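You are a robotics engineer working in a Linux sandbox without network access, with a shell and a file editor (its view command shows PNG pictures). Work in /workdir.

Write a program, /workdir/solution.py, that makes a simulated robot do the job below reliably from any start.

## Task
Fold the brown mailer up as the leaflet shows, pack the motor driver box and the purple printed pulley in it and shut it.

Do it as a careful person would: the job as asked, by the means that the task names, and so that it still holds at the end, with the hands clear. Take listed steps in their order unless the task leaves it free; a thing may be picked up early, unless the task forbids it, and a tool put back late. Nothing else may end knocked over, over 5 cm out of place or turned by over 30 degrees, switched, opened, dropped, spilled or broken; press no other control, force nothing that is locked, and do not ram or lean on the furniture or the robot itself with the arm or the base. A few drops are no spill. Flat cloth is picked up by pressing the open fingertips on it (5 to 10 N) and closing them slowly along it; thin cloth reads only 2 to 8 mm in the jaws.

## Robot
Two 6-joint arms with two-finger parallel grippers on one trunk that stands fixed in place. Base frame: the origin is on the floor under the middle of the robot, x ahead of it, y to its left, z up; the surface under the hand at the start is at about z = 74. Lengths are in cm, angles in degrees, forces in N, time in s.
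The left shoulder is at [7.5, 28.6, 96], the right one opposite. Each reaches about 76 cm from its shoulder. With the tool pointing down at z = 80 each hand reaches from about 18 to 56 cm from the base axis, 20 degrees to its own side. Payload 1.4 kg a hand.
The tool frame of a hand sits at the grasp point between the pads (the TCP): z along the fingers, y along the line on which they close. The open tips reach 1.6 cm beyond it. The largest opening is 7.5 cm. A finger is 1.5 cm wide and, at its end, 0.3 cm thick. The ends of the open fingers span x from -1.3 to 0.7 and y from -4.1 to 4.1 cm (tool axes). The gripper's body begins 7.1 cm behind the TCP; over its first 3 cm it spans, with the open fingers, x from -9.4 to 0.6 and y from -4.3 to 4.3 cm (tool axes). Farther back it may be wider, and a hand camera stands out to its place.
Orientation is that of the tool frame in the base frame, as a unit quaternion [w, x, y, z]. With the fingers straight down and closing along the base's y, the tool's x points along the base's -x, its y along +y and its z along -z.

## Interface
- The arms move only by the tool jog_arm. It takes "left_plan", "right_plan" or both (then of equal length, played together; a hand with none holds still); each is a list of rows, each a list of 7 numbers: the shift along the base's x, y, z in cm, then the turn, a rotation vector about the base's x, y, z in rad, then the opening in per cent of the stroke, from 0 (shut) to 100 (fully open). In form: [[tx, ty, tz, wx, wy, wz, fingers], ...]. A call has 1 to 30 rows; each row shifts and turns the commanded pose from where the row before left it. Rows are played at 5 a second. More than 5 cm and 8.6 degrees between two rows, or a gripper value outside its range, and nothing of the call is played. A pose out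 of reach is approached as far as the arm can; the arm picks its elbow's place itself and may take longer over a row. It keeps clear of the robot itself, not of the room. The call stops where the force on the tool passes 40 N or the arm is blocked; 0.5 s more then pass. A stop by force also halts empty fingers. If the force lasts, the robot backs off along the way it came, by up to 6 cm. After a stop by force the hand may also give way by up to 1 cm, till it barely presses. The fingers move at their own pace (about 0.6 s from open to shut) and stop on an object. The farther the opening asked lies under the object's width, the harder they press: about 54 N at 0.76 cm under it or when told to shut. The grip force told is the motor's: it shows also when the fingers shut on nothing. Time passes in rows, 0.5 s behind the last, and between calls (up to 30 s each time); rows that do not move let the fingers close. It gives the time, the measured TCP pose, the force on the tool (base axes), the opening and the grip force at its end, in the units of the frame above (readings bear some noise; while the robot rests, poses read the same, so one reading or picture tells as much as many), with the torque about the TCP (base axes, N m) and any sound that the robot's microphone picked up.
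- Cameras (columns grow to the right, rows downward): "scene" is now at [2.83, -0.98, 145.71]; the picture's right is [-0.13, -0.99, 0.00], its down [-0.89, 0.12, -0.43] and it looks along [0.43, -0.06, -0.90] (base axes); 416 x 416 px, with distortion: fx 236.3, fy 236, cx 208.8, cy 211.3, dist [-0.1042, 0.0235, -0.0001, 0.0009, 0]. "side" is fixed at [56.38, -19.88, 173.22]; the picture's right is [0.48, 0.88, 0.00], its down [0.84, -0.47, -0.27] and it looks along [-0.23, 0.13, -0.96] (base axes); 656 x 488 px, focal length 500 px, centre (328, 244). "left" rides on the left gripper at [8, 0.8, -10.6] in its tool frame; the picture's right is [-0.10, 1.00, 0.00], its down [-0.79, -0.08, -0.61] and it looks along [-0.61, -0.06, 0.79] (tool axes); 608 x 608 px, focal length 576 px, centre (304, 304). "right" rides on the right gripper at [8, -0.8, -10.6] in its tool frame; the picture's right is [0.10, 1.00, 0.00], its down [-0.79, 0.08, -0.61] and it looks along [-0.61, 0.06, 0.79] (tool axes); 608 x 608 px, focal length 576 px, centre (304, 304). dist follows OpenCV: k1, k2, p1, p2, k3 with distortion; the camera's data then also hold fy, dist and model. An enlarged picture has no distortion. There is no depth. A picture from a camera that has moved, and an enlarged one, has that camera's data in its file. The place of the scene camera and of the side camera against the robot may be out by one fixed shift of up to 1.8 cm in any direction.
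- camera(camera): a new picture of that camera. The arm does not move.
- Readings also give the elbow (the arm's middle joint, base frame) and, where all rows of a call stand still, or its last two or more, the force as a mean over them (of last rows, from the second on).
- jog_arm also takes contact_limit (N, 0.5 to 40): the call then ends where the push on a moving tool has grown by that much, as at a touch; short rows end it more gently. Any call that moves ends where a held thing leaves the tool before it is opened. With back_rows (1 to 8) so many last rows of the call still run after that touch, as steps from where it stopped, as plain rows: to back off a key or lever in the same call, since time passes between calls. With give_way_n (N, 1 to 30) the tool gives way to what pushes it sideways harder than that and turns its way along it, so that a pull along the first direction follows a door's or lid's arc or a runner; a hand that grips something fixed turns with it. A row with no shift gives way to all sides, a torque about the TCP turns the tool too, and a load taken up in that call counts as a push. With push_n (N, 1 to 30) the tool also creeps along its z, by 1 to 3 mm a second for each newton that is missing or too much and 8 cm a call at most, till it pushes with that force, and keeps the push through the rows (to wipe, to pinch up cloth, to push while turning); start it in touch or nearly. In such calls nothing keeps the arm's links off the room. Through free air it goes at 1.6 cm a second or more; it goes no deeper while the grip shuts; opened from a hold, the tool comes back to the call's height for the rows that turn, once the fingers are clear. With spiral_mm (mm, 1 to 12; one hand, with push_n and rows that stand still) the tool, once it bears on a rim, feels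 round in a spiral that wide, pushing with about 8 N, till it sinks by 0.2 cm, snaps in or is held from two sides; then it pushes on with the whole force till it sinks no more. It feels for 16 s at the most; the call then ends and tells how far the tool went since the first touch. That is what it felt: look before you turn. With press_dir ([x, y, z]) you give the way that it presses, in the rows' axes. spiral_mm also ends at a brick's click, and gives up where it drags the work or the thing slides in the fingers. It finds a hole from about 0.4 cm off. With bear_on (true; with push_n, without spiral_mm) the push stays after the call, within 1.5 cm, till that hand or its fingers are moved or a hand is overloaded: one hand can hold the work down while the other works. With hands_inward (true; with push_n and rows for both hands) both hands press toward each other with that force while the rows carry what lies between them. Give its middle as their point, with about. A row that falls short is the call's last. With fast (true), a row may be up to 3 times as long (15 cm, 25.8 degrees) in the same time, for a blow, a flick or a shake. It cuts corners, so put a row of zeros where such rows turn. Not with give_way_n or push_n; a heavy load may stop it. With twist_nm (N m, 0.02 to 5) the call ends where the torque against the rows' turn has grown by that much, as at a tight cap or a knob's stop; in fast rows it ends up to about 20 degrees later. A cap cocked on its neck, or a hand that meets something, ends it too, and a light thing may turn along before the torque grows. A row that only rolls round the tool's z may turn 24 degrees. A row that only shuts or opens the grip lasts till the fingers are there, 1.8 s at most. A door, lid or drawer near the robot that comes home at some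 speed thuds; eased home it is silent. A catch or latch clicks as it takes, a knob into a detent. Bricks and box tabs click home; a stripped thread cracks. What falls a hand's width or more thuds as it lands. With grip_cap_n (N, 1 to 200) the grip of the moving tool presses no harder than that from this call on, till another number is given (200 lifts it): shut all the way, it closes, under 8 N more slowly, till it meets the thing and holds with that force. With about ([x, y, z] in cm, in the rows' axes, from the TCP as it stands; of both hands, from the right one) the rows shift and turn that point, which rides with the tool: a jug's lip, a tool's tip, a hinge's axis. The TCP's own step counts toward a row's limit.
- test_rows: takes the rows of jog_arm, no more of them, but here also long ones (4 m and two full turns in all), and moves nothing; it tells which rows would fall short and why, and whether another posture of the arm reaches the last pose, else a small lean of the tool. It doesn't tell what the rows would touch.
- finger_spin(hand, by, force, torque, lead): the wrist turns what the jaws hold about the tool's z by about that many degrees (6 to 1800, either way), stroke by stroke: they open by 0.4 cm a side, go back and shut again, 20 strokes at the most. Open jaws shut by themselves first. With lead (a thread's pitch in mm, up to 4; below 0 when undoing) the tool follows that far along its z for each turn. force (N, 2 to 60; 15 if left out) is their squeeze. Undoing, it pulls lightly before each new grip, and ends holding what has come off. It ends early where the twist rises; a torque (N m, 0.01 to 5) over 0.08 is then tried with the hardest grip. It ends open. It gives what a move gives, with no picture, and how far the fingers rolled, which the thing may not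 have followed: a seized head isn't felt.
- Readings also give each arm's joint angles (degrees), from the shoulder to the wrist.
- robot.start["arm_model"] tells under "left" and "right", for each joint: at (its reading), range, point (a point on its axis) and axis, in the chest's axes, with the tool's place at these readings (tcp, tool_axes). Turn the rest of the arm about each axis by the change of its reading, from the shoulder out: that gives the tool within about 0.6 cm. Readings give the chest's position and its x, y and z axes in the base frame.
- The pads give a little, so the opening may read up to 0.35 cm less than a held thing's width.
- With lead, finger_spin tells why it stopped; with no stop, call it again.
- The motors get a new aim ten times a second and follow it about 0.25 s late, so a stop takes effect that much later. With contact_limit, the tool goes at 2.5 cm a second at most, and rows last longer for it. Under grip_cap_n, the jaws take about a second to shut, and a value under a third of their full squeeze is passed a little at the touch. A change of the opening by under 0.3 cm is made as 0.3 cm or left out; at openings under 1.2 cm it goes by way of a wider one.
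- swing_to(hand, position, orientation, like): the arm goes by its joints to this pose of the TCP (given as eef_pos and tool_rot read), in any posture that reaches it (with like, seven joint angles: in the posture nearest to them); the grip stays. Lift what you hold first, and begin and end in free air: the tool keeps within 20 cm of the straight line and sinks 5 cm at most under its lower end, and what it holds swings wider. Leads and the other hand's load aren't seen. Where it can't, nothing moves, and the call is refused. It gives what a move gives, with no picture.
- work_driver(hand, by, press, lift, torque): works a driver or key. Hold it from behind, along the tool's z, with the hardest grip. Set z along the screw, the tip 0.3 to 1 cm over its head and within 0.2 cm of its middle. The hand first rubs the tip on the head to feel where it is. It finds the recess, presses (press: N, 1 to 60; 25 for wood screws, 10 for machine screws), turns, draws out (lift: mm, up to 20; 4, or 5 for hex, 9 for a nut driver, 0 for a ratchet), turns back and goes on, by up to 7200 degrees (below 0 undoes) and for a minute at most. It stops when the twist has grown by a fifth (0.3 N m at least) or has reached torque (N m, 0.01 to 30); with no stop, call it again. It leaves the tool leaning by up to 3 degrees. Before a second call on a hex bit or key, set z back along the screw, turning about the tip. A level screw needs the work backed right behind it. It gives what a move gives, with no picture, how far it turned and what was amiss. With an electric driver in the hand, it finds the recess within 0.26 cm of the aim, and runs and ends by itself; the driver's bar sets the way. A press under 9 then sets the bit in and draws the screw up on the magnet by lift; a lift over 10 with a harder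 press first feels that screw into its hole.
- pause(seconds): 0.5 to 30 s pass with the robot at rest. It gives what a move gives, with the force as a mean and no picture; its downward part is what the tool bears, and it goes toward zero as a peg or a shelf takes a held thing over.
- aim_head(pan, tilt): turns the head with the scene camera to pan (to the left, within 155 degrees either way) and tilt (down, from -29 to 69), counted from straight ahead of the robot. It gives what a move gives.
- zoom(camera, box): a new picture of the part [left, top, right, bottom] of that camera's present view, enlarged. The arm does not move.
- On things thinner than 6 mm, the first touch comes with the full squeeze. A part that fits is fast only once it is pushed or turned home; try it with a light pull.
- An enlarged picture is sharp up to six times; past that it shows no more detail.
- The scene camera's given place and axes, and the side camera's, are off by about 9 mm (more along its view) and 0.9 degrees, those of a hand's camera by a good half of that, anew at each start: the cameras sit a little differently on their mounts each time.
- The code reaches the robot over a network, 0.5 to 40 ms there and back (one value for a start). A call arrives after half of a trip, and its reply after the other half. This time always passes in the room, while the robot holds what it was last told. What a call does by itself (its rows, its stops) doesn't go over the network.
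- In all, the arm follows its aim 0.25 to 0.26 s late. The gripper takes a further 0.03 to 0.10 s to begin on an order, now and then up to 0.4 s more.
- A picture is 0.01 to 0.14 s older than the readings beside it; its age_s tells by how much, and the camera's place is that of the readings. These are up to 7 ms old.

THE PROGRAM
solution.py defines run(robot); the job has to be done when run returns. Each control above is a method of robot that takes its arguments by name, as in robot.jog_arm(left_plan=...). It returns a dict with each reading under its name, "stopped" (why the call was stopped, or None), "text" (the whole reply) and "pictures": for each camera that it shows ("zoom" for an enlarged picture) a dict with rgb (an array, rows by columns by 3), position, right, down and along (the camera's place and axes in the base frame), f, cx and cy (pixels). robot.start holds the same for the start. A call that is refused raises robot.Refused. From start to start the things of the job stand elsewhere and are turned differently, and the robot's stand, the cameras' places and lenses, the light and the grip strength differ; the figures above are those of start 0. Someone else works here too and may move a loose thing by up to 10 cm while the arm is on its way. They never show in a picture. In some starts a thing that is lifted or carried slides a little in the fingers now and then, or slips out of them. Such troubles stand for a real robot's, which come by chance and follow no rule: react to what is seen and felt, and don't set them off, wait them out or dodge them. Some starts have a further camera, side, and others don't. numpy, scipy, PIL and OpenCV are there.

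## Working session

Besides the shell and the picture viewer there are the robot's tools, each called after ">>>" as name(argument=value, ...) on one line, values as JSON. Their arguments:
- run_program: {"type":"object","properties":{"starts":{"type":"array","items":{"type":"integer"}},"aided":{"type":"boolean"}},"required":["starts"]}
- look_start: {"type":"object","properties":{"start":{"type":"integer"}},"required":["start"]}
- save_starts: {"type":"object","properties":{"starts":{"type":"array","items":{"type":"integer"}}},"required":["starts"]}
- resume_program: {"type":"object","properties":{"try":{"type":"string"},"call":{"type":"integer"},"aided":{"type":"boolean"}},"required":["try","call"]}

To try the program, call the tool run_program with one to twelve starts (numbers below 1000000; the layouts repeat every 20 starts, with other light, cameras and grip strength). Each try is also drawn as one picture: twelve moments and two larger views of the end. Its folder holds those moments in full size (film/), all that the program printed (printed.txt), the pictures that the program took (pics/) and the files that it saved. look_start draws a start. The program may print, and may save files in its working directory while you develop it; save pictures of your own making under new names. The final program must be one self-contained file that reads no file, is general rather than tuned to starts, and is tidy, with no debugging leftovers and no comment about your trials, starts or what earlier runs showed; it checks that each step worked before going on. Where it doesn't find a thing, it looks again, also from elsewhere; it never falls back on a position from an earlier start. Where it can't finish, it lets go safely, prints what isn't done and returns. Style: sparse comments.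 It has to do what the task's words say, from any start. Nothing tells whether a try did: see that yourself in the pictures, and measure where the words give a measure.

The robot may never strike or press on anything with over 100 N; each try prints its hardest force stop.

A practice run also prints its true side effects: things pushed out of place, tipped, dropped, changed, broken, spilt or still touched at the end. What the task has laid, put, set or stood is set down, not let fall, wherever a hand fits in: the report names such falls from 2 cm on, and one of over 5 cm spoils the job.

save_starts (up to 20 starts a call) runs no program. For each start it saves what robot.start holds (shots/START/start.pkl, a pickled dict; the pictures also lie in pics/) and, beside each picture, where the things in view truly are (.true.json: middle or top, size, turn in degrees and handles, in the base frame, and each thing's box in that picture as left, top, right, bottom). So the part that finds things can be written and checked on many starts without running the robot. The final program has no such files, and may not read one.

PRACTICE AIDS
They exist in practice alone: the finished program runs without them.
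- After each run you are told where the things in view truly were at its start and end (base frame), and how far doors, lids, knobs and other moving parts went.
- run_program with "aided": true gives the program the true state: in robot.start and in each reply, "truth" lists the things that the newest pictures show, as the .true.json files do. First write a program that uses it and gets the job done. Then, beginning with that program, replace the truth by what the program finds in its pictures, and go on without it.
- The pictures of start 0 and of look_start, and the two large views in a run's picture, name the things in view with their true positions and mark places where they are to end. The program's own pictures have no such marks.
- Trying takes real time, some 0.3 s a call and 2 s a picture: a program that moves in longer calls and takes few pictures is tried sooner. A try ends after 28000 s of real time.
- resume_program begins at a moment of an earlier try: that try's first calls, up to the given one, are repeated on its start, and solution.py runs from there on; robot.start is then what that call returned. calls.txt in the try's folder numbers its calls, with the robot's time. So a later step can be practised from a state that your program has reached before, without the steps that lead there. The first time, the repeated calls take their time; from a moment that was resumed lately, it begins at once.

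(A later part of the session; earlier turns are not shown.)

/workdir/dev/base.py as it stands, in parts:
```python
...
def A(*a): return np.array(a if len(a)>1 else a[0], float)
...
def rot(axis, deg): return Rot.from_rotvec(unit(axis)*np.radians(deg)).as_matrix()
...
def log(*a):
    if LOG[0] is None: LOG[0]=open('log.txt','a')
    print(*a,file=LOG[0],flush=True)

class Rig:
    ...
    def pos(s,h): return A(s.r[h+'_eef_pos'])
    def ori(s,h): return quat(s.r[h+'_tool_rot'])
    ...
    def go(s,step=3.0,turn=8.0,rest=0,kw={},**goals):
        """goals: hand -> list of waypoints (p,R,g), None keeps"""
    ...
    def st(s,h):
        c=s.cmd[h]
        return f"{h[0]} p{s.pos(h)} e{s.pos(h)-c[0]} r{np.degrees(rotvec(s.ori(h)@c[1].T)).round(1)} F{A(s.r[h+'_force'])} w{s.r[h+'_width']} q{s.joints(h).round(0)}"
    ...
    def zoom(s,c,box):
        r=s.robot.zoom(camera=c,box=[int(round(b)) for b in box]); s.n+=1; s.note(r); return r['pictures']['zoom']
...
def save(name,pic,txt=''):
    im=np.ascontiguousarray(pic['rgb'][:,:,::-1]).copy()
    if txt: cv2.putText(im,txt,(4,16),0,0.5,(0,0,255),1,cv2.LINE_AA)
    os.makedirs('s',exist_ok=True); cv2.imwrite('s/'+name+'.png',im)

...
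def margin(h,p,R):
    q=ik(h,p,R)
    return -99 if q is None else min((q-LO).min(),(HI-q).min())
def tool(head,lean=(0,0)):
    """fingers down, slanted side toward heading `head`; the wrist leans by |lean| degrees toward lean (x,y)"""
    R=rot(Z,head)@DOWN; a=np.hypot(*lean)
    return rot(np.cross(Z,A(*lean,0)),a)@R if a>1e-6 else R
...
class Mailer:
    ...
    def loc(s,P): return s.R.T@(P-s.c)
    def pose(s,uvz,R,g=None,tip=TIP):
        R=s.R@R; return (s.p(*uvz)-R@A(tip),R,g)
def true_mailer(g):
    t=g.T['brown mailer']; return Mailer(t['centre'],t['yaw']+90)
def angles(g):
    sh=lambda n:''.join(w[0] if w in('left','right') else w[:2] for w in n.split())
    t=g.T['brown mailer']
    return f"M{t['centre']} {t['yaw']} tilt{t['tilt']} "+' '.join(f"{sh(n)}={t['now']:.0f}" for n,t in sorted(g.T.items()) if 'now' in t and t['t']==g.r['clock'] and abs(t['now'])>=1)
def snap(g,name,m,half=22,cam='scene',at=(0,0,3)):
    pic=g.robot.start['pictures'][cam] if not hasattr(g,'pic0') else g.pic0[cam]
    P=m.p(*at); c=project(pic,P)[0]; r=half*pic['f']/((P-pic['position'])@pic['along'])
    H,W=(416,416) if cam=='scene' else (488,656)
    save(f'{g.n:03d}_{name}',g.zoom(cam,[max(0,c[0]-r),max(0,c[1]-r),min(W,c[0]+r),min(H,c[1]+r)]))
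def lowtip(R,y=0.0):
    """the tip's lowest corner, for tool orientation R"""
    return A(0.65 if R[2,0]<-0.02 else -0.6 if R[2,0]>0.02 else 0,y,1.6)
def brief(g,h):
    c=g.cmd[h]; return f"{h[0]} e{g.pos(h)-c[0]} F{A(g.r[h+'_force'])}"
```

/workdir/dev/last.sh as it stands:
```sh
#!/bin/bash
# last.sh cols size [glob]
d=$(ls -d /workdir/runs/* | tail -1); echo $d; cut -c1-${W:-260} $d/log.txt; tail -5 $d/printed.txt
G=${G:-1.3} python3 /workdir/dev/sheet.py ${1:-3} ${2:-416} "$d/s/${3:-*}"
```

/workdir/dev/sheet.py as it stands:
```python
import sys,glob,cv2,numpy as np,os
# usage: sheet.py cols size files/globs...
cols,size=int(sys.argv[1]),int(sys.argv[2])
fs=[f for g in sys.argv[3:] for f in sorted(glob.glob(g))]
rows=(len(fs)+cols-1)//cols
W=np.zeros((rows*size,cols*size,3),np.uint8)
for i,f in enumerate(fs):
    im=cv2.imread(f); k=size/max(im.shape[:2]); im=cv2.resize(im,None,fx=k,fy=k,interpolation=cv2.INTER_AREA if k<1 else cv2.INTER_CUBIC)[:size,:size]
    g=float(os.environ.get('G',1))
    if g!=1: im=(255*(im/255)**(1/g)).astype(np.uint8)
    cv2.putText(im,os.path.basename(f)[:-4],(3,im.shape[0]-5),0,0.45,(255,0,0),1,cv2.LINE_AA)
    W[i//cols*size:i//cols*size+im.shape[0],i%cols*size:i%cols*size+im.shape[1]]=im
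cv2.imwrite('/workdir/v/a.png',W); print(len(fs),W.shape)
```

View /workdir/v/a.png

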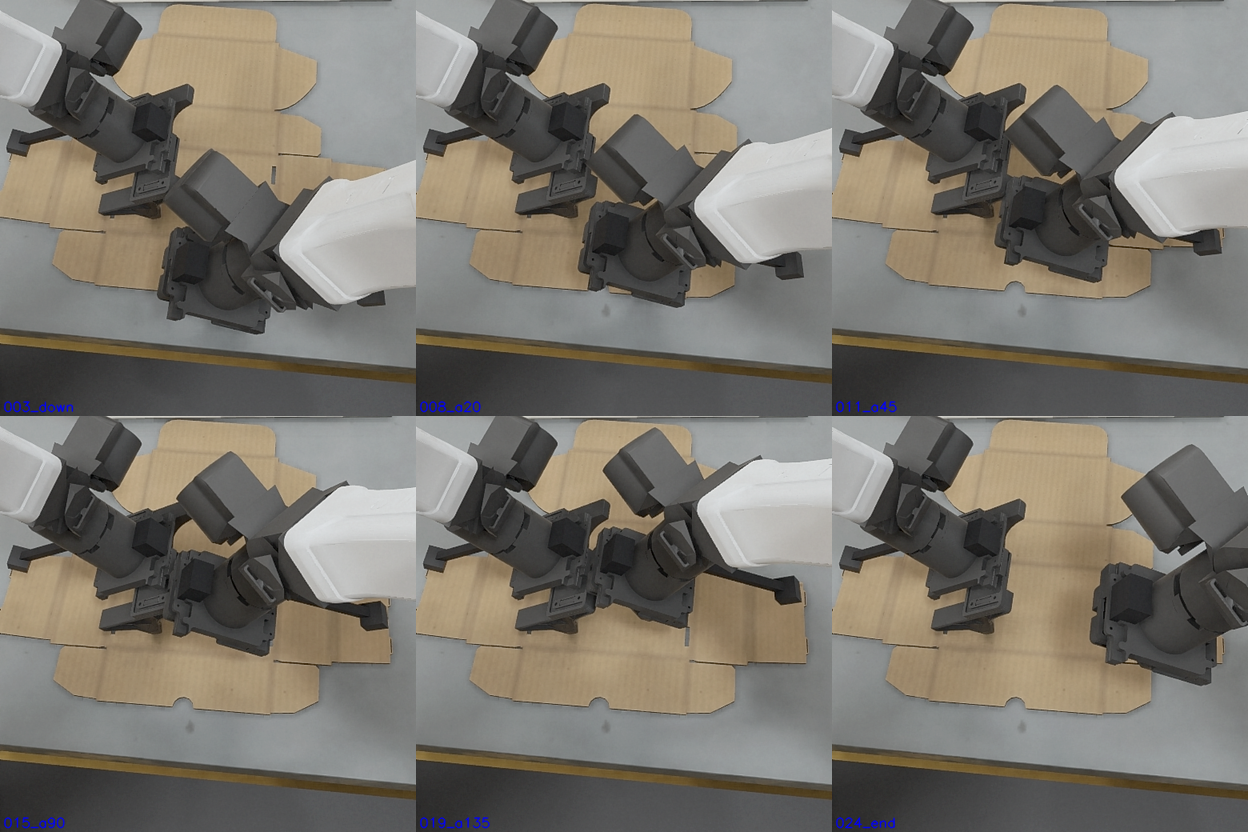

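```bash
cd /workdir; cat >> dev/base.py <<'E'
def tipshot(g,h,name,r=130):
    save(f'{g.n:03d}_{name}',g.zoom(h,[304-r,max(0,265-r),304+r,265+r]))
E
cat > solution.py <<'E'
import sys; sys.path.insert(0,'/workdir/dev')
from base import *
def run(robot):
    g=Rig(robot); m=true_mailer(g)
    L=tool(-90,(0,35)); R=tool(90,(0,-25)); tl=lowtip(L); tr=lowtip(R,0.3 if R[0,1]>0 else -0.3)
    g.go(left=m.pose((0,14,14),L,100),right=m.pose((-12.5,-12,14),R,0))
    g.go(left=m.pose((0,5,3),L,100,tl),right=m.pose((-12.5,-4,3),R,0,tr))
    g.go(left=m.pose((0,5,-1.5),L,100,tl),right=m.pose((-12.5,-4,-.5),R,0,tr),step=1); log(g.st('left'),'|',g.st('right'))
    z0=m.loc(g.pos('right')+g.ori('right')@tr)[2]; log('z0',z0)
    tipshot(g,'right','down')
    for u in (-12.5,-11.5,-10.5,-9.5):
        g.go(right=m.pose((u,-4,z0-0.3),R,0,tr),step=0.5); log(u,brief(g,'right'),angles(g)); tipshot(g,'right',f'u{u}')
    for a in (5,10,20,30,45,60,75,90,105,120,135):
        r=4.4 
        g.go(right=m.pose((-5.4-r*np.cos(np.radians(a)),-4,z0+r*np.sin(np.radians(a))),R,0,tr),step=0.3); log(a,brief(g,'right'),angles(g))
        if a in(5,10,20,45,90,135): tipshot(g,'right',f'a{a}')
    g.go(right=m.pose((-8,-6,9),R),step=0.5); log(angles(g))
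    for i in range(3):
        g.go(right=m.pose((-10,-12,12),R),rest=10); log(g.r['clock'],angles(g))
    snap(g,'end',m)
E
```

```text
(no output)
```

>>> run_program(starts=[7], aided=true)

```text
start 7: the program ran to its end; ended at 37 s after 34 calls; force stops 0; side effects: post box is still touched; picture: runs/008_start7/film.png
truly, at the start (base frame, cm): brown mailer middle [36.4, 7.1, 74.1], turned -90.0 degrees; motor driver box middle [51.8, 38.2, 74.9], turned -108.0 degrees; brown mailer inside top [36.8, 7.1, 74.3], turned -90.0 degrees; purple printed pulley middle [47.6, -22.8, 74.8], turned -163.0 degrees; teal t-shirt middle [61.9, -42.0, 77.5], its own corners (two of the hem, then the upper outer ends) [[53.8, -41.6, 74.2], [61.4, -39.7, 74.1], [63.5, -51.9, 74.1], [55.8, -34.7, 74.3]], the middle of its top edge [71.1, -47.3, 74.2], 17% lying open; napkin middle [59.6, 53.8, 76.2], its own corners [[49.9, 55.8, 75.0], [54.1, 45.5, 74.1], [56.6, 46.9, 74.1], [70.3, 63.3, 74.1]], 23% lying open; brown mailer left inner wall middle [36.4, 25.9, 74.1], turned to 0.0 degrees (shut 90.0, open 0.0); brown mailer left wall top middle [36.4, 22.7, 74.1], turned to 0.0 degrees (shut 90.0, open 0.0); brown mailer right inner wall middle [36.4, -11.7, 74.1], turned to 0.0 degrees (shut 90.0, open 0.0); brown mailer left outer wall middle [36.4, 19.4, 74.1], turned to -0.0 degrees (shut 90.0, open 0.0); brown mailer right wall top middle [36.4, -8.5, 74.1], turned to 0.0 degrees (shut 90.0, open 0.0); brown mailer left front ear middle [28.2, 18.5, 74.1], turned to -0.0 degrees (shut 90.0, open 0.0)
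truly, at the end (base frame, cm): brown mailer middle [36.7, 6.9, 74.1], turned -89.0 degrees; motor driver box middle [51.8, 38.2, 74.9], turned -108.0 degrees; brown mailer inside top [37.1, 6.9, 74.3], turned -89.0 degrees; purple printed pulley middle [47.6, -22.8, 74.8], turned -163.0 degrees; brown mailer left outer wall middle [36.4, 19.2, 74.2], turned to 0.0 degrees (shut 90.0, open 0.0); brown mailer back wall middle [45.1, 7.1, 74.2], turned to -0.0 degrees (shut 90.0, open 0.0); brown mailer left back ear middle [44.7, 18.5, 74.2], turned to 0.0 degrees (shut 90.0, open 0.0); brown mailer left wall top middle [36.4, 22.5, 74.2], turned to -0.0 degrees (shut 90.0, open 0.0); brown mailer front wall middle [28.4, 6.7, 74.2], turned to 0.0 degrees (shut 90.0, open 0.0); brown mailer left front ear middle [28.3, 18.1, 74.2], turned to 0.0 degrees (shut 90.0, open 0.0); brown mailer right front ear middle [28.8, -4.7, 74.2], turned to 0.0 degrees (shut 90.0, open 0.0); brown mailer left inner wall middle [36.3, 25.7, 74.2], turned to -0.0 degrees (shut 90.0, open 0.0); brown mailer right outer wall middle [37.0, -5.4, 74.2], turned to -0.0 degrees (shut 90.0, open 0.0); brown mailer right wall top middle [37.1, -8.7, 74.2], turned to -0.0 degrees (shut 90.0, open 0.0); brown mailer left lid wing middle [53.1, 17.7, 74.2], turned to 0.0 degrees (shut 90.0, open 0.0); brown mailer lid middle [53.3, 7.3, 74.1], turned to -0.0 degrees (shut 90.0, open 0.0)
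truly, parts that move: brown mailer left inner wall turns from 90 (shut) to 0 (open) degrees: 0 at the start, 0 to 0 on the way, -0 at the end; brown mailer left wall top turns from 90 (shut) to 0 (open) degrees: 0 at the start, 0 to 0 on the way, -0 at the end; brown mailer right inner wall turns from 90 (shut) to 0 (open) degrees: 0 at the start, 0 to 0 on the way, -0 at the end; brown mailer left outer wall turns from 90 (shut) to 0 (open) degrees: -0 at the start, -0 to -0 on the way, 0 at the end; brown mailer right wall top turns from 90 (shut) to 0 (open) degrees: 0 at the start, 0 to 0 on the way, -0 at the end; brown mailer left front ear turns from 90 (shut) to 0 (open) degrees: -0 at the start, -0 to -0 on the way, 0 at the end; brown mailer right front ear turns from 90 (shut) to 0 (open) degrees: -0 at the start, -0 to -0 on the way, 0 at the end; brown mailer left back ear turns from 90 (shut) to 0 (open) degrees: 0 at the start, 0 to 0 on the way, 0 at the end
```

```bash
cd /workdir; dev/last.sh 4 350
```

```text
/workdir/runs/008_start7
l p[36.69 12.29 75.71] e[ 0.29 -0.2   1.53] r[-1.  -0.2  0.2] F[-3.3  3.1 13.3] w7.5 q[ 21.  30. 126.  10.  57. -65.] | r p[23.7   3.12 76.12] e[0.1  0.11 0.9 ] r[ 0.2  0.  -0.2] F[-1.9 -2.3  7.6] w0.0 q[ 60.  30. 122.   6.  78. -28.]
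z0 0.39527595099806945
-12.5 r e[0.08 0.12 0.35] F[-0.7 -1.3  1.9] M[36.4, 7.0, 74.1] -90.0 tilt0 
-11.5 r e[-0.68  0.03  0.27] F[-4.6 -4.5  3.9] M[36.4, 7.0, 74.1] -90.0 tilt0 
-10.5 r e[-1.47 -0.04  0.3 ] F[-3.4 -2.5  3.4] M[36.4, 7.0, 74.1] -90.0 tilt0 
-9.5 r e[-2.02 -0.06  0.28] F[-5.5 -1.6  3.7] M[36.4, 7.0, 74.1] -90.0 tilt0 
5 r e[-1.53 -0.17 -0.34] F[-2.   0.3  0.7] M[36.5, 7.0, 74.1] -90.0 tilt0 
10 r e[-1.24 -0.38 -0.58] F[-1.6  0.2 -0.4] M[36.7, 6.9, 74.1] -89.0 tilt0 
20 r e[-0.29  0.01 -0.26] F[ 0.9  2.2 -2.9] M[36.7, 6.9, 74.1] -89.0 tilt0 
30 r e[-0.28  0.03 -0.35] F[-0.9  0.5 -3.3] M[36.7, 6.9, 74.1] -89.0 tilt0 
45 r e[-0.26 -0.03 -0.38] F[-0.3  1.3 -1. ] M[36.7, 6.9, 74.1] -89.0 tilt0 
60 r e[-0.14 -0.09 -0.38] F[-1.8  0.2 -0.9] M[36.7, 6.9, 74.1] -89.0 tilt0 
75 r e[-0.   -0.01  0.01] F[-1.3 -0.4  0.2] M[36.7, 6.9, 74.1] -89.0 tilt0 
90 r e[0.01 0.11 0.16] F[-4.1 -4.6  1.3] M[36.7, 6.9, 74.1] -89.0 tilt0 
105 r e[0.03 0.06 0.16] F[-5.7 -3.3  1.3] M[36.7, 6.9, 74.1] -89.0 tilt0 
120 r e[ 0.04 -0.    0.15] F[-2.8 -1.8  0.6] M[36.7, 6.9, 74.1] -89.0 tilt0 
135 r e[0.16 0.02 0.19] F[-4.9 -4.1  1.1] M[36.7, 6.9, 74.1] -89.0 tilt0 
M[36.7, 6.9, 74.1] -89.0 tilt0 
31.2 M[36.7, 6.9, 74.1] -89.0 tilt0 
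33.9 M[36.7, 6.9, 74.1] -89.0 tilt0 
36.6 M[36.7, 6.9, 74.1] -89.0 tilt0 
12 (1050, 1400, 3)
```

View /workdir/v/a.png

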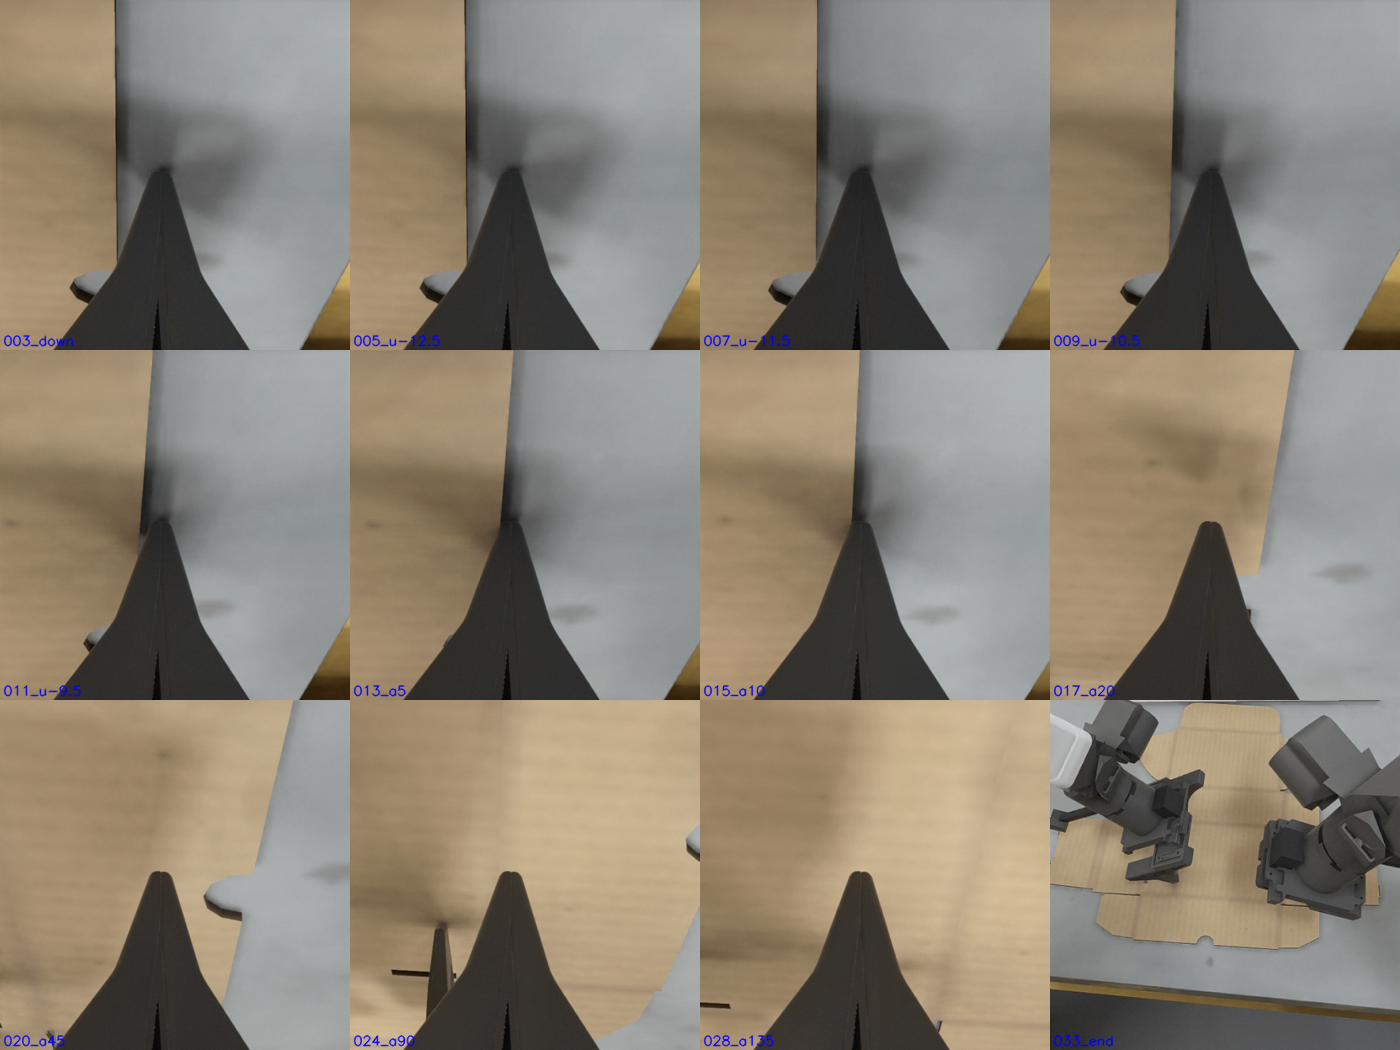

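```bash
cd /workdir; cat > solution.py <<'E'
import sys; sys.path.insert(0,'/workdir/dev')
from base import *
def run(robot):
    g=Rig(robot); m=true_mailer(g)
    L=tool(-90,(0,35)); tl=lowtip(L)
    g.go(left=m.pose((0,14,14),L,100),right=m.pose((-10,-12,14),tool(90,(0,-10)),100))
    g.go(left=m.pose((0,5,3),L,100,tl))
    g.go(left=m.pose((0,5,-2),L,100,tl),step=1); log(g.st('left'))
    for back,side in ((15,0),(30,0),(45,0),(60,0),(30,20)):
        m=true_mailer(g)
        R=rot(X,side)@rot(Y,-back)@tool(90); tr=A(0.3 if side else 0,-4.05 if R[0,1]>0 else 4.05,1.6)
        log('==',back,side,margin('right',*m.pose((-12,-5,0),R,100,tr)[:2]))
        g.go(right=m.pose((-12,-5,5),R,100,tr))
        g.go(right=m.pose((-12,-5,-.5),R,100,tr),step=1); log(g.st('right'))
        z0=m.loc(g.pos('right')+g.ori('right')@tr)[2]; log('z0',z0)
        for u in (-12,-9.3):
            g.go(right=m.pose((u,-5,z0-0.2),R,100,tr),step=0.5); log(u,brief(g,'right'),angles(g))
        for a in (5,10,15,20):
            r=3.9 
            g.go(right=m.pose((-5.4-r*np.cos(np.radians(a)),-5,z0+5.9*np.sin(np.radians(a))),R,100,tr),step=0.3); log(a,brief(g,'right'),angles(g))
            if a in(5,20): save(f'{g.n:03d}_{back}_{a}',g.zoom('right',[350,130,600,380]))
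        g.go(right=m.pose((-13,-5,2),R,100,tr)); log(angles(g))
E
```

```text
(no output)
```

>>> run_program(starts=[7], aided=true)

```text
start 7: the program ran to its end; ended at 60 s after 58 calls; force stops 0; side effects: post box is still touched; picture: runs/009_start7/film.png
truly, at the start (base frame, cm): brown mailer middle [36.4, 7.1, 74.1], turned -90.0 degrees; motor driver box middle [51.8, 38.2, 74.9], turned -108.0 degrees; brown mailer inside top [36.8, 7.1, 74.3], turned -90.0 degrees; purple printed pulley middle [47.6, -22.8, 74.8], turned -163.0 degrees; teal t-shirt middle [61.9, -42.0, 77.5], its own corners (two of the hem, then the upper outer ends) [[53.8, -41.6, 74.2], [61.4, -39.7, 74.1], [63.5, -51.9, 74.1], [55.8, -34.7, 74.3]], the middle of its top edge [71.1, -47.3, 74.2], 17% lying open; napkin middle [59.6, 53.8, 76.2], its own corners [[49.9, 55.8, 75.0], [54.1, 45.5, 74.1], [56.6, 46.9, 74.1], [70.3, 63.3, 74.1]], 23% lying open; brown mailer left inner wall middle [36.4, 25.9, 74.1], turned to 0.0 degrees (shut 90.0, open 0.0); brown mailer left wall top middle [36.4, 22.7, 74.1], turned to 0.0 degrees (shut 90.0, open 0.0); brown mailer right inner wall middle [36.4, -11.7, 74.1], turned to 0.0 degrees (shut 90.0, open 0.0); brown mailer left outer wall middle [36.4, 19.4, 74.1], turned to -0.0 degrees (shut 90.0, open 0.0); brown mailer right wall top middle [36.4, -8.5, 74.1], turned to 0.0 degrees (shut 90.0, open 0.0); brown mailer left front ear middle [28.2, 18.5, 74.1], turned to -0.0 degrees (shut 90.0, open 0.0)
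truly, at the end (base frame, cm): brown mailer middle [37.3, 6.9, 74.1], turned -88.0 degrees; motor driver box middle [51.8, 38.2, 74.9], turned -108.0 degrees; brown mailer inside top [37.7, 6.9, 74.3], turned -88.0 degrees; purple printed pulley middle [47.6, -22.8, 74.8], turned -163.0 degrees; brown mailer left outer wall middle [36.8, 19.2, 74.2], turned to 0.0 degrees (shut 90.0, open 0.0); brown mailer right front ear middle [29.5, -4.8, 74.2], turned to 0.0 degrees (shut 90.0, open 0.0); brown mailer front wall middle [28.9, 6.6, 74.2], turned to 0.0 degrees (shut 90.0, open 0.0); brown mailer left back ear middle [45.0, 18.5, 74.2], turned to 0.0 degrees (shut 90.0, open 0.0); brown mailer back wall middle [45.6, 7.2, 74.2], turned to -0.0 degrees (shut 90.0, open 0.0); brown mailer left wall top middle [36.7, 22.5, 74.2], turned to -0.0 degrees (shut 90.0, open 0.0); brown mailer left front ear middle [28.6, 17.9, 74.2], turned to 0.0 degrees (shut 90.0, open 0.0); brown mailer right outer wall middle [37.7, -5.4, 74.2], turned to 0.1 degrees (shut 90.0, open 0.0); brown mailer left inner wall middle [36.6, 25.7, 74.2], turned to -0.0 degrees (shut 90.0, open 0.0); brown mailer right wall top middle [37.8, -8.7, 74.2], turned to -0.0 degrees (shut 90.0, open 0.0); brown mailer right inner wall middle [38.0, -11.9, 74.2], turned to -0.0 degrees (shut 90.0, open 0.0); brown mailer left lid wing middle [53.5, 17.8, 74.2], turned to 0.0 degrees (shut 90.0, open 0.0)
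truly, parts that move: brown mailer left inner wall turns from 90 (shut) to 0 (open) degrees: 0 at the start, 0 to 0 on the way, -0 at the end; brown mailer left wall top turns from 90 (shut) to 0 (open) degrees: 0 at the start, 0 to 0 on the way, -0 at the end; brown mailer right inner wall turns from 90 (shut) to 0 (open) degrees: 0 at the start, 0 to 0 on the way, -0 at the end; brown mailer left outer wall turns from 90 (shut) to 0 (open) degrees: -0 at the start, -0 to -0 on the way, 0 at the end; brown mailer right wall top turns from 90 (shut) to 0 (open) degrees: 0 at the start, 0 to 0 on the way, -0 at the end; brown mailer left front ear turns from 90 (shut) to 0 (open) degrees: -0 at the start, -0 to -0 on the way, 0 at the end; brown mailer right front ear turns from 90 (shut) to 0 (open) degrees: -0 at the start, -0 to -0 on the way, 0 at the end; brown mailer left back ear turns from 90 (shut) to 0 (open) degrees: 0 at the start, 0 to 0 on the way, 0 at the end
```

```bash
cd /workdir; dev/last.sh 4 300
```

```text
/workdir/runs/009_start7
l p[36.63 12.15 75.66] e[ 0.23 -0.34  1.98] r[-1.5 -0.   0.3] F[-2.5  4.8 15.2] w7.5 q[ 21.  30. 126.   9.  56. -65.]
== 15 0 56.59972798247547
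r p[28.49  2.16 81.2 ] e[0.49 0.26 5.11] r[ 0.5 -4.2 -1.6] F[-9.9 -8.4 20.9] w7.48 q[ 65.  36.  98.  37. 107. -25.]
z0 4.356672675292145
-12 r e[0.4  0.23 0.86] F[-2.1 -4.4  3.3] M[36.6, 6.9, 74.1] -90.0 tilt0 
-9.3 r e[-1.12  0.02  1.33] F[-7.4 -6.   5.1] M[36.7, 6.9, 74.1] -89.0 tilt0 
5 r e[-0.35 -0.11  0.78] F[-2.7 -1.5 -0.3] M[36.7, 6.9, 74.1] -89.0 tilt0 
10 r e[-0.21 -0.07  0.4 ] F[-0.7  0.4 -0.2] M[36.7, 6.9, 74.1] -89.0 tilt0 
15 r e[-0.2  -0.09  0.06] F[-0.8 -0.8 -0.4] M[36.7, 6.9, 74.1] -89.0 tilt0 
20 r e[-0.11 -0.01 -0.06] F[-1.4 -1.9 -1.5] M[36.7, 6.9, 74.1] -89.0 tilt0 
M[36.7, 6.9, 74.1] -89.0 tilt0 
== 30 0 60.17317995971098
r p[27.91  1.96 79.64] e[0.41 0.22 2.73] r[ 1.1 -4.2 -1.9] F[-7.7 -8.  11.7] w7.5 q[ 71.  36. 108.  22. 122. -22.]
z0 2.041022357959207
-12 r e[0.3  0.17 0.71] F[-1.5 -1.4  2.6] M[36.7, 6.9, 74.1] -89.0 tilt0 
-9.3 r e[-1.52 -0.36  1.23] F[-10.5  -2.8   6.3] M[37.2, 7.0, 74.1] -88.0 tilt0 
5 r e[-1.62 -0.39  0.62] F[-10.4  -6.5   5.1] M[37.2, 7.0, 74.1] -88.0 tilt0 
10 r e[-1.66 -0.39  0.19] F[-9.  -4.   2.3] M[37.2, 7.0, 74.1] -88.0 tilt0 
15 r e[-1.14 -0.4   0.04] F[-4.3 -1.2  1.9] M[37.3, 7.0, 74.1] -88.0 tilt0 
20 r e[-0.72 -0.45 -0.18] F[-2.4 -2.4 -1.2] M[37.3, 7.0, 74.1] -88.0 tilt0 
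M[37.3, 7.0, 74.1] -88.0 tilt0 
== 45 0 45.34919398060737
   !! 32.1 None ["right hand out of reach, approached as far as the arm can: row 5 (row 5: the arm would meet the robot's body; short by 0.6 cm and 0.0 degrees)"]
r p[27.2   1.76 79.25] e[-0.01  0.12  1.75] r[0.4 0.5 0. ] F[-0.6  0.   0. ] w7.5 q[ 75.  37. 115.  12. 132. -23.]
z0 1.2689027357658205
-12 r e[-0.09 -0.1   1.16] F[ 0.3  0.3 -1.1] M[37.3, 6.9, 74.1] -88.0 tilt0 
-9.3 r e[-0.14  0.    1.78] F[-2.7 -4.   0.9] M[37.3, 6.9, 74.1] -88.0 tilt0 
5 r e[-0.21 -0.06  1.19] F[-0.1 -0.8 -0.6] M[37.3, 6.9, 74.1] -88.0 tilt0 
10 r e[-0.23 -0.06  1.28] F[ 0.5  0.7 -0.6] M[37.3, 6.9, 74.1] -88.0 tilt0 
15 r e[-0.14 -0.16  1.22] F[-2.2 -4.9 -0.4] M[37.3, 6.9, 74.1] -88.0 tilt0 
20 r e[-0.18 -0.08  1.21] F[-0.7  1.  -1.1] M[37.3, 6.9, 74.1] -88.0 tilt0 
M[37.3, 6.9, 74.1] -88.0 tilt0 
== 60 0 29.757698044065336
   !! 40.9 None ["right hand out of reach, approached as far as the arm can: row 2 (row 2: the arm would meet the robot's body; short by 1.5 cm and 7.0 degrees)"]
   !! 41.6 None ["right hand out of reach, approached as far as the arm can: row 1 (row 1: the arm would meet the robot's body; short by 0.9 cm and 0.0 degrees)"]
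r p[26.11  1.52 83.11] e[-0.01  0.01  5.3 ] r[-1.   8.2  0.1] F[-0.1  1.6 -1.3] w7.5 q[ 79.  33. 116.  16. 140. -21.]
z0 4.937872133264818
   !! 42.3 None ["right hand out of reach, approached as far as the arm can: row 1 (row 1: the arm would meet the robot's body; short by 0.4 cm and 0.0 degrees)"]
-12 r e[-0.01  0.01  0.06] F[ 0.8  0.9 -0.5] M[37.3, 6.9, 74.1] -88.0 tilt0 
-9.3 r e[-0.03 -0.03  0.36] F[-0.4 -1.   0.4] M[37.3, 6.9, 74.1] -88.0 tilt0 
5 r e[-0.07 -0.06 -0.14] F[ 0.3  0.5 -2.2] M[37.3, 6.9, 74.1] -88.0 tilt0 
10 r e[-0.11 -0.04 -0.16] F[ 0.2  0.3 -0.6] M[37.3, 6.9, 74.1] -88.0 tilt0 
15 r e[-0.12 -0.02 -0.  ] F[ 0.5 -0.3 -1.2] M[37.3, 6.9, 74.1] -88.0 tilt0 
20 r e[-0.08 -0.03 -0.06] F[-0.2 -0.9 -1. ] M[37.3, 6.9, 74.1] -88.0 tilt0 
   !! 49.1 None ["right hand out of reach, approached as far as the arm can: row 3 (row 3: the arm would meet the robot's body; short by 1.7 cm and 0.0 degrees)"]
M[37.3, 6.9, 74.1] -88.0 tilt0 
== 30 20 44.39385168484026
r p[29.3   0.94 78.67] e[1.08 0.25 1.86] r[0.1 6.8 2.4] F[-0.2  0.6  1.1] w7.5 q[ 60.  26. 126.  -0.  99. -30.]
z0 1.7112086450107995
-12 r e[0.92 0.02 1.27] F[ 1.7  3.6 -3.7] M[37.3, 6.9, 74.1] -88.0 tilt0 
-9.3 r e[1.02 0.12 1.77] F[-1.6 -1.5  0.6] M[37.3, 6.9, 74.1] -88.0 tilt0 
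5 r e[ 0.85 -0.01  1.15] F[-0.4 -0.3 -1. ] M[37.3, 6.9, 74.1] -88.0 tilt0 
10 r e[0.83 0.01 1.21] F[-0.3  0.  -3.1] M[37.3, 6.9, 74.1] -88.0 tilt0 
15 r e[0.89 0.15 1.32] F[ 2.8  3.4 -2. ] M[37.3, 6.9, 74.1] -88.0 tilt0 
20 r e[0.9  0.01 1.21] F[-0.5 -0.8 -0.6] M[37.3, 6.9, 74.1] -88.0 tilt0 
M[37.3, 6.9, 74.1] -88.0 tilt0 
10 (900, 1200, 3)
```

View /workdir/v/a.png

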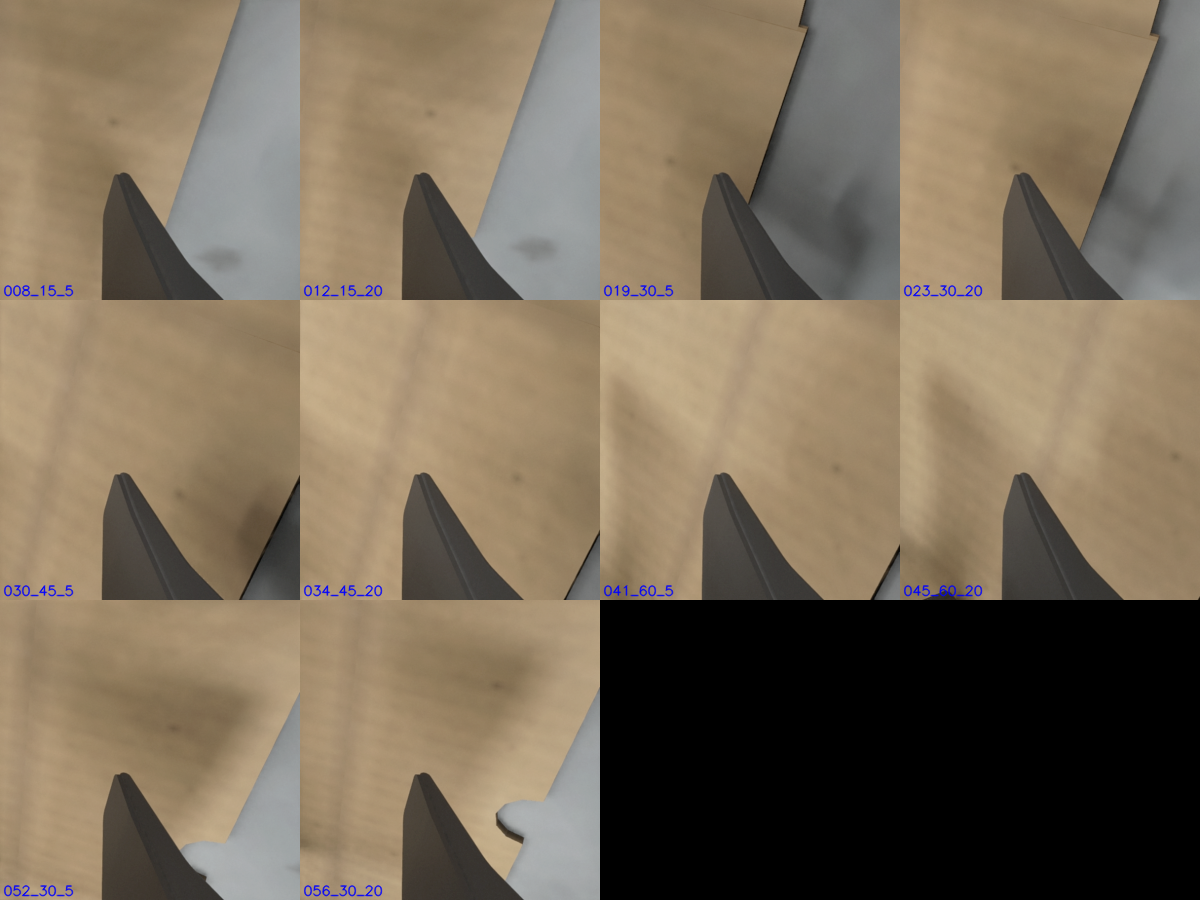

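```bash
cd /workdir; cat > solution.py <<'E'
import sys; sys.path.insert(0,'/workdir/dev')
from base import *
def run(robot):
    g=Rig(robot); m=true_mailer(g)
    L=tool(-90,(0,30)); tl=lowtip(L)
    g.go(left=m.pose((0,14,14),L,100),right=m.pose((0,-22,10),tool(0,(0,-10)),100))
    g.go(left=m.pose((0,5,3),L,100,tl))
    g.go(left=m.pose((0,5,-1.7),L,100,tl),step=1); log(g.st('left'))
    for back in (15,30,45,60,72):
        m=true_mailer(g)
        R=tool(0,(0,-back)); tr=A(0,-4.05,1.6)
        log('==',back,margin('right',*m.pose((0,-22,0),R,100,tr)[:2]))
        g.go(right=m.pose((0,-22.6,3),R,100,tr))
        g.go(right=m.pose((0,-22.6,-.5),R,100,tr),step=1); log(g.st('right'))
        z0=m.loc(g.pos('right')+g.ori('right')@tr)[2]; log('z0',z0)
        for u in (-22.6,-20):
            g.go(right=m.pose((0,u,z0-0.25),R,100,tr),step=0.5); log(u,brief(g,'right'),angles(g))
        for z in (0.3,0.8,1.4,2):
            g.go(right=m.pose((0,-20,z0+z),R,100,tr),step=0.3); log(z,brief(g,'right'),angles(g))
            if z in(0.3,2): save(f'{g.n:03d}_{back}_{z}',g.zoom('right',[20,130,270,380]))
        g.go(right=m.pose((0,-24,2),R,100,tr)); log(angles(g))
E
```

```text
(no output)
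```

>>> run_program(starts=[7], aided=true)

```text
start 7: the program ran to its end; ended at 53 s after 58 calls; force stops 0; side effects: post box is still touched; picture: runs/010_start7/film.png
truly, at the start (base frame, cm): brown mailer middle [36.4, 7.1, 74.1], turned -90.0 degrees; motor driver box middle [51.8, 38.2, 74.9], turned -108.0 degrees; brown mailer inside top [36.8, 7.1, 74.3], turned -90.0 degrees; purple printed pulley middle [47.6, -22.8, 74.8], turned -163.0 degrees; teal t-shirt middle [61.9, -42.0, 77.5], its own corners (two of the hem, then the upper outer ends) [[53.8, -41.6, 74.2], [61.4, -39.7, 74.1], [63.5, -51.9, 74.1], [55.8, -34.7, 74.3]], the middle of its top edge [71.1, -47.3, 74.2], 17% lying open; napkin middle [59.6, 53.8, 76.2], its own corners [[49.9, 55.8, 75.0], [54.1, 45.5, 74.1], [56.6, 46.9, 74.1], [70.3, 63.3, 74.1]], 23% lying open; brown mailer left inner wall middle [36.4, 25.9, 74.1], turned to 0.0 degrees (shut 90.0, open 0.0); brown mailer left wall top middle [36.4, 22.7, 74.1], turned to 0.0 degrees (shut 90.0, open 0.0); brown mailer right inner wall middle [36.4, -11.7, 74.1], turned to 0.0 degrees (shut 90.0, open 0.0); brown mailer left outer wall middle [36.4, 19.4, 74.1], turned to -0.0 degrees (shut 90.0, open 0.0); brown mailer right wall top middle [36.4, -8.5, 74.1], turned to 0.0 degrees (shut 90.0, open 0.0); brown mailer left front ear middle [28.2, 18.5, 74.1], turned to -0.0 degrees (shut 90.0, open 0.0)
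truly, at the end (base frame, cm): brown mailer middle [36.5, 7.2, 74.1], turned -90.0 degrees; motor driver box middle [51.8, 38.2, 74.9], turned -108.0 degrees; brown mailer inside top [36.9, 7.2, 74.3], turned -90.0 degrees; purple printed pulley middle [48.8, -21.9, 74.8], turned -164.0 degrees; brown mailer left outer wall middle [36.4, 19.5, 74.2], turned to 0.0 degrees (shut 90.0, open 0.0); brown mailer right inner wall middle [36.7, -11.6, 74.2], turned to 0.2 degrees (shut 90.0, open 0.0); brown mailer back wall middle [44.9, 7.3, 74.1], turned to 0.0 degrees (shut 90.0, open 0.0); brown mailer front wall middle [28.2, 7.2, 74.2], turned to 0.0 degrees (shut 90.0, open 0.0); brown mailer left back ear middle [44.6, 18.6, 74.2], turned to 0.0 degrees (shut 90.0, open 0.0); brown mailer left wall top middle [36.4, 22.8, 74.2], turned to -0.0 degrees (shut 90.0, open 0.0); brown mailer right wall top middle [36.6, -8.4, 74.2], turned to 0.0 degrees (shut 90.0, open 0.0); brown mailer left front ear middle [28.2, 18.5, 74.2], turned to 0.0 degrees (shut 90.0, open 0.0); brown mailer right outer wall middle [36.6, -5.1, 74.1], turned to -0.0 degrees (shut 90.0, open 0.0); brown mailer left inner wall middle [36.4, 26.0, 74.2], turned to -0.0 degrees (shut 90.0, open 0.0); brown mailer right front ear middle [28.4, -4.2, 74.2], turned to 0.0 degrees (shut 90.0, open 0.0); brown mailer right back ear middle [44.8, -4.1, 74.2], turned to 0.0 degrees (shut 90.0, open 0.0)
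truly, parts that move: brown mailer left inner wall turns from 90 (shut) to 0 (open) degrees: 0 at the start, 0 to 0 on the way, -0 at the end; brown mailer left wall top turns from 90 (shut) to 0 (open) degrees: 0 at the start, 0 to 0 on the way, -0 at the end; brown mailer right inner wall turns from 90 (shut) to 0 (open) degrees: 0 at the start, 0 to 2.7 on the way, 0.2 at the end; brown mailer left outer wall turns from 90 (shut) to 0 (open) degrees: -0 at the start, -0 to -0 on the way, 0 at the end; brown mailer right wall top turns from 90 (shut) to 0 (open) degrees: 0 at the start, 0 to 3.2 on the way, 0 at the end; brown mailer left front ear turns from 90 (shut) to 0 (open) degrees: -0 at the start, -0 to -0 on the way, 0 at the end; brown mailer right outer wall turns from 90 (shut) to 0 (open) degrees: -0 at the start, -0 to 6.8 on the way, -0 at the end; brown mailer left back ear turns from 90 (shut) to 0 (open) degrees: 0 at the start, 0 to 0 on the way, 0 at the end
```

```bash
cd /workdir; dev/last.sh 4 300
```

```text
/workdir/runs/010_start7
l p[36.49 12.25 75.78] e[ 0.09 -0.09  1.77] r[-0.5 -0.3  0.2] F[-2.9  3.4 13.9] w7.5 q[ 23.  30. 124.  13.  62. -63.]
== 15 59.55328918920715
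r p[ 36.53 -12.    76.53] e[0.13 0.   0.44] r[-0.1 -0.2 -0. ] F[-3.6 -1.6  3.9] w7.48 q[ 21.  38. 108.  28.  76.  22.]
z0 -0.05952533947139216
-22.6 r e[ 0.17 -0.05  0.29] F[ 0.5 -0.2  1.4] M[36.4, 7.1, 74.1] -90.0 tilt0 
-20 r e[-0.02 -1.1   0.11] F[-4.9 -5.4  2. ] M[36.4, 7.1, 74.1] -90.0 tilt0 
0.3 r e[ 0.   -1.11 -0.33] F[ 0.8 -1.8 -0.5] M[36.4, 7.1, 74.1] -90.0 tilt0 
0.8 r e[ 0.   -1.11 -0.66] F[ 0.7 -2.8 -1.3] M[36.4, 7.1, 74.1] -90.0 tilt0 
1.4 r e[ 0.02 -1.12 -0.64] F[ 0.2 -0.8 -3.6] M[36.4, 7.1, 74.1] -90.0 tilt0 rouwa=3 rwato=1
2 r e[ 0.02 -1.06 -0.66] F[-0.3 -1.1 -1.8] M[36.4, 7.1, 74.1] -90.0 tilt0 rinwa=2 rouwa=4 rwato=2
M[36.4, 7.1, 74.1] -90.0 tilt0 rinwa=1 rwato=1
== 30 59.15800483679175
r p[ 36.44 -12.83  77.49] e[ 0.04 -0.04  0.58] r[-0.1 -0.3 -0.2] F[-0.6  0.   6. ] w7.48 q[ 14.  36. 115.  21.  61.  17.]
z0 0.08377481920118157
-22.6 r e[ 0.05 -0.05  0.3 ] F[-3.   1.   2.4] M[36.4, 7.1, 74.1] -90.0 tilt0 rinwa=1 rwato=1
-20 r e[-0.06 -1.15  0.17] F[-3.6 -3.3  5.3] M[36.4, 7.1, 74.1] -90.0 tilt0 rinwa=1
0.3 r e[-0.04 -1.13 -0.33] F[-0.6 -3.7  0.6] M[36.4, 7.1, 74.1] -90.0 tilt0 rinwa=1
0.8 r e[-0.05 -1.13 -0.81] F[ 0.9 -1.9 -0.1] M[36.4, 7.1, 74.1] -90.0 tilt0 rinwa=1
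1.4 r e[ 0.01 -1.09 -0.86] F[-1.  -3.6 -2.7] M[36.4, 7.1, 74.1] -90.0 tilt0 rinwa=1 rouwa=2
2 r e[-0.02 -1.09 -0.83] F[ 0.7 -2.4 -0.6] M[36.4, 7.1, 74.1] -90.0 tilt0 rinwa=2 rouwa=4 rwato=2
M[36.4, 7.1, 74.1] -90.0 tilt0 rinwa=1 rwato=1
== 45 43.59554149301277
r p[ 36.42 -13.89  78.18] e[ 0.02 -0.12  0.68] r[0.2 0.1 0. ] F[-3.1 -1.5  6. ] w7.48 q[  7.  38. 116.  19.  45.  10.]
z0 0.17948928642186956
-22.6 r e[-0.02 -0.01  0.31] F[ 0.2 -0.8  3.5] M[36.4, 7.1, 74.1] -90.0 tilt0 rinwa=1 rwato=1
-20 r e[ 0.33 -1.28  0.28] F[ 0.8 -7.   6.6] M[36.4, 7.1, 74.1] -90.0 tilt0 rinwa=1
0.3 r e[ 0.34 -1.24 -0.22] F[ 1.2 -6.5 -0.4] M[36.4, 7.1, 74.1] -90.0 tilt0 rinwa=1
0.8 r e[ 0.32 -1.24 -0.72] F[ 2.4 -4.5 -1. ] M[36.4, 7.1, 74.1] -90.0 tilt0 rinwa=1
1.4 r e[ 0.28 -1.24 -0.95] F[ 1.4 -3.8 -0.6] M[36.4, 7.1, 74.1] -90.0 tilt0 rinwa=1 rouwa=2
2 r e[ 0.29 -1.2  -0.92] F[ 4.3 -5.2 -4.1] M[36.4, 7.1, 74.1] -90.0 tilt0 rinwa=2 rouwa=3 rwato=2
M[36.4, 7.1, 74.1] -90.0 tilt0 rinwa=1 rwato=1
== 60 28.073035021125833
r p[ 36.83 -14.87  78.53] e[ 0.43 -0.01  0.72] r[ 0.4 -1.7  0.2] F[-2.6  0.1  5.4] w7.48 q[  1.  44. 115.  18.  30.   2.]
z0 0.22003751012773876
-22.6 r e[ 0.41 -0.02  0.3 ] F[ 1.1 -0.4  2.7] M[36.4, 7.1, 74.1] -90.0 tilt0 rinwa=1 rwato=1
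-20 r e[ 0.81 -1.07  0.38] F[  3.6 -10.4   3.8] M[36.4, 7.1, 74.1] -90.0 tilt0 rinwa=1 rouwa=1 rwato=1
0.3 r e[ 0.82 -1.06 -0.16] F[ 1.8 -7.4  1.9] M[36.4, 7.1, 74.1] -90.0 tilt0 rinwa=1 rouwa=1 rwato=1
0.8 r e[ 0.65 -0.95 -0.62] F[ 2.2 -4.2 -1. ] M[36.4, 7.1, 74.1] -90.0 tilt0 rinwa=1 rouwa=2 rwato=1
1.4 r e[ 0.21 -0.44 -0.71] F[ 0.6 -1.4 -1.3] M[36.4, 7.1, 74.1] -90.0 tilt0 rinwa=2 rouwa=5 rwato=2
2 r e[ 0.16 -0.46 -0.65] F[-1.1 -0.9  0.5] M[36.4, 7.1, 74.1] -90.0 tilt0 rinwa=3 rouwa=7 rwato=3
M[36.4, 7.1, 74.1] -90.0 tilt0 rinwa=1
== 72 16.07055734968229
r p[ 36.39 -15.7   78.63] e[-0.01  0.07  0.78] r[0.3 0.2 0.1] F[-6.   2.3  7.4] w7.46 q[ -2.  51. 111.  26.  18.  -8.]
z0 0.28515780724258377
-22.6 r e[ 0.01 -0.02  0.35] F[ 1.2 -0.7  1.4] M[36.4, 7.1, 74.1] -90.0 tilt0 rinwa=1
-20 r e[ 0.7  -1.42  0.32] F[ -0.7 -10.4   3.8] M[36.5, 7.2, 74.1] -90.0 tilt0 
0.3 r e[ 0.7  -1.36 -0.15] F[ 0.4 -8.6  0.9] M[36.5, 7.2, 74.1] -90.0 tilt0 
0.8 r e[ 0.66 -1.27 -0.65] F[ 1.3 -7.6 -1. ] M[36.5, 7.2, 74.1] -90.0 tilt0 
1.4 r e[ 0.12 -0.59 -0.82] F[ 0.6 -1.  -1.8] M[36.5, 7.2, 74.1] -90.0 tilt0 
2 r e[-0.04 -0.36 -0.72] F[ 1.6 -0.7 -2.4] M[36.5, 7.2, 74.1] -90.0 tilt0 
M[36.5, 7.2, 74.1] -90.0 tilt0 
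10 (900, 1200, 3)
```

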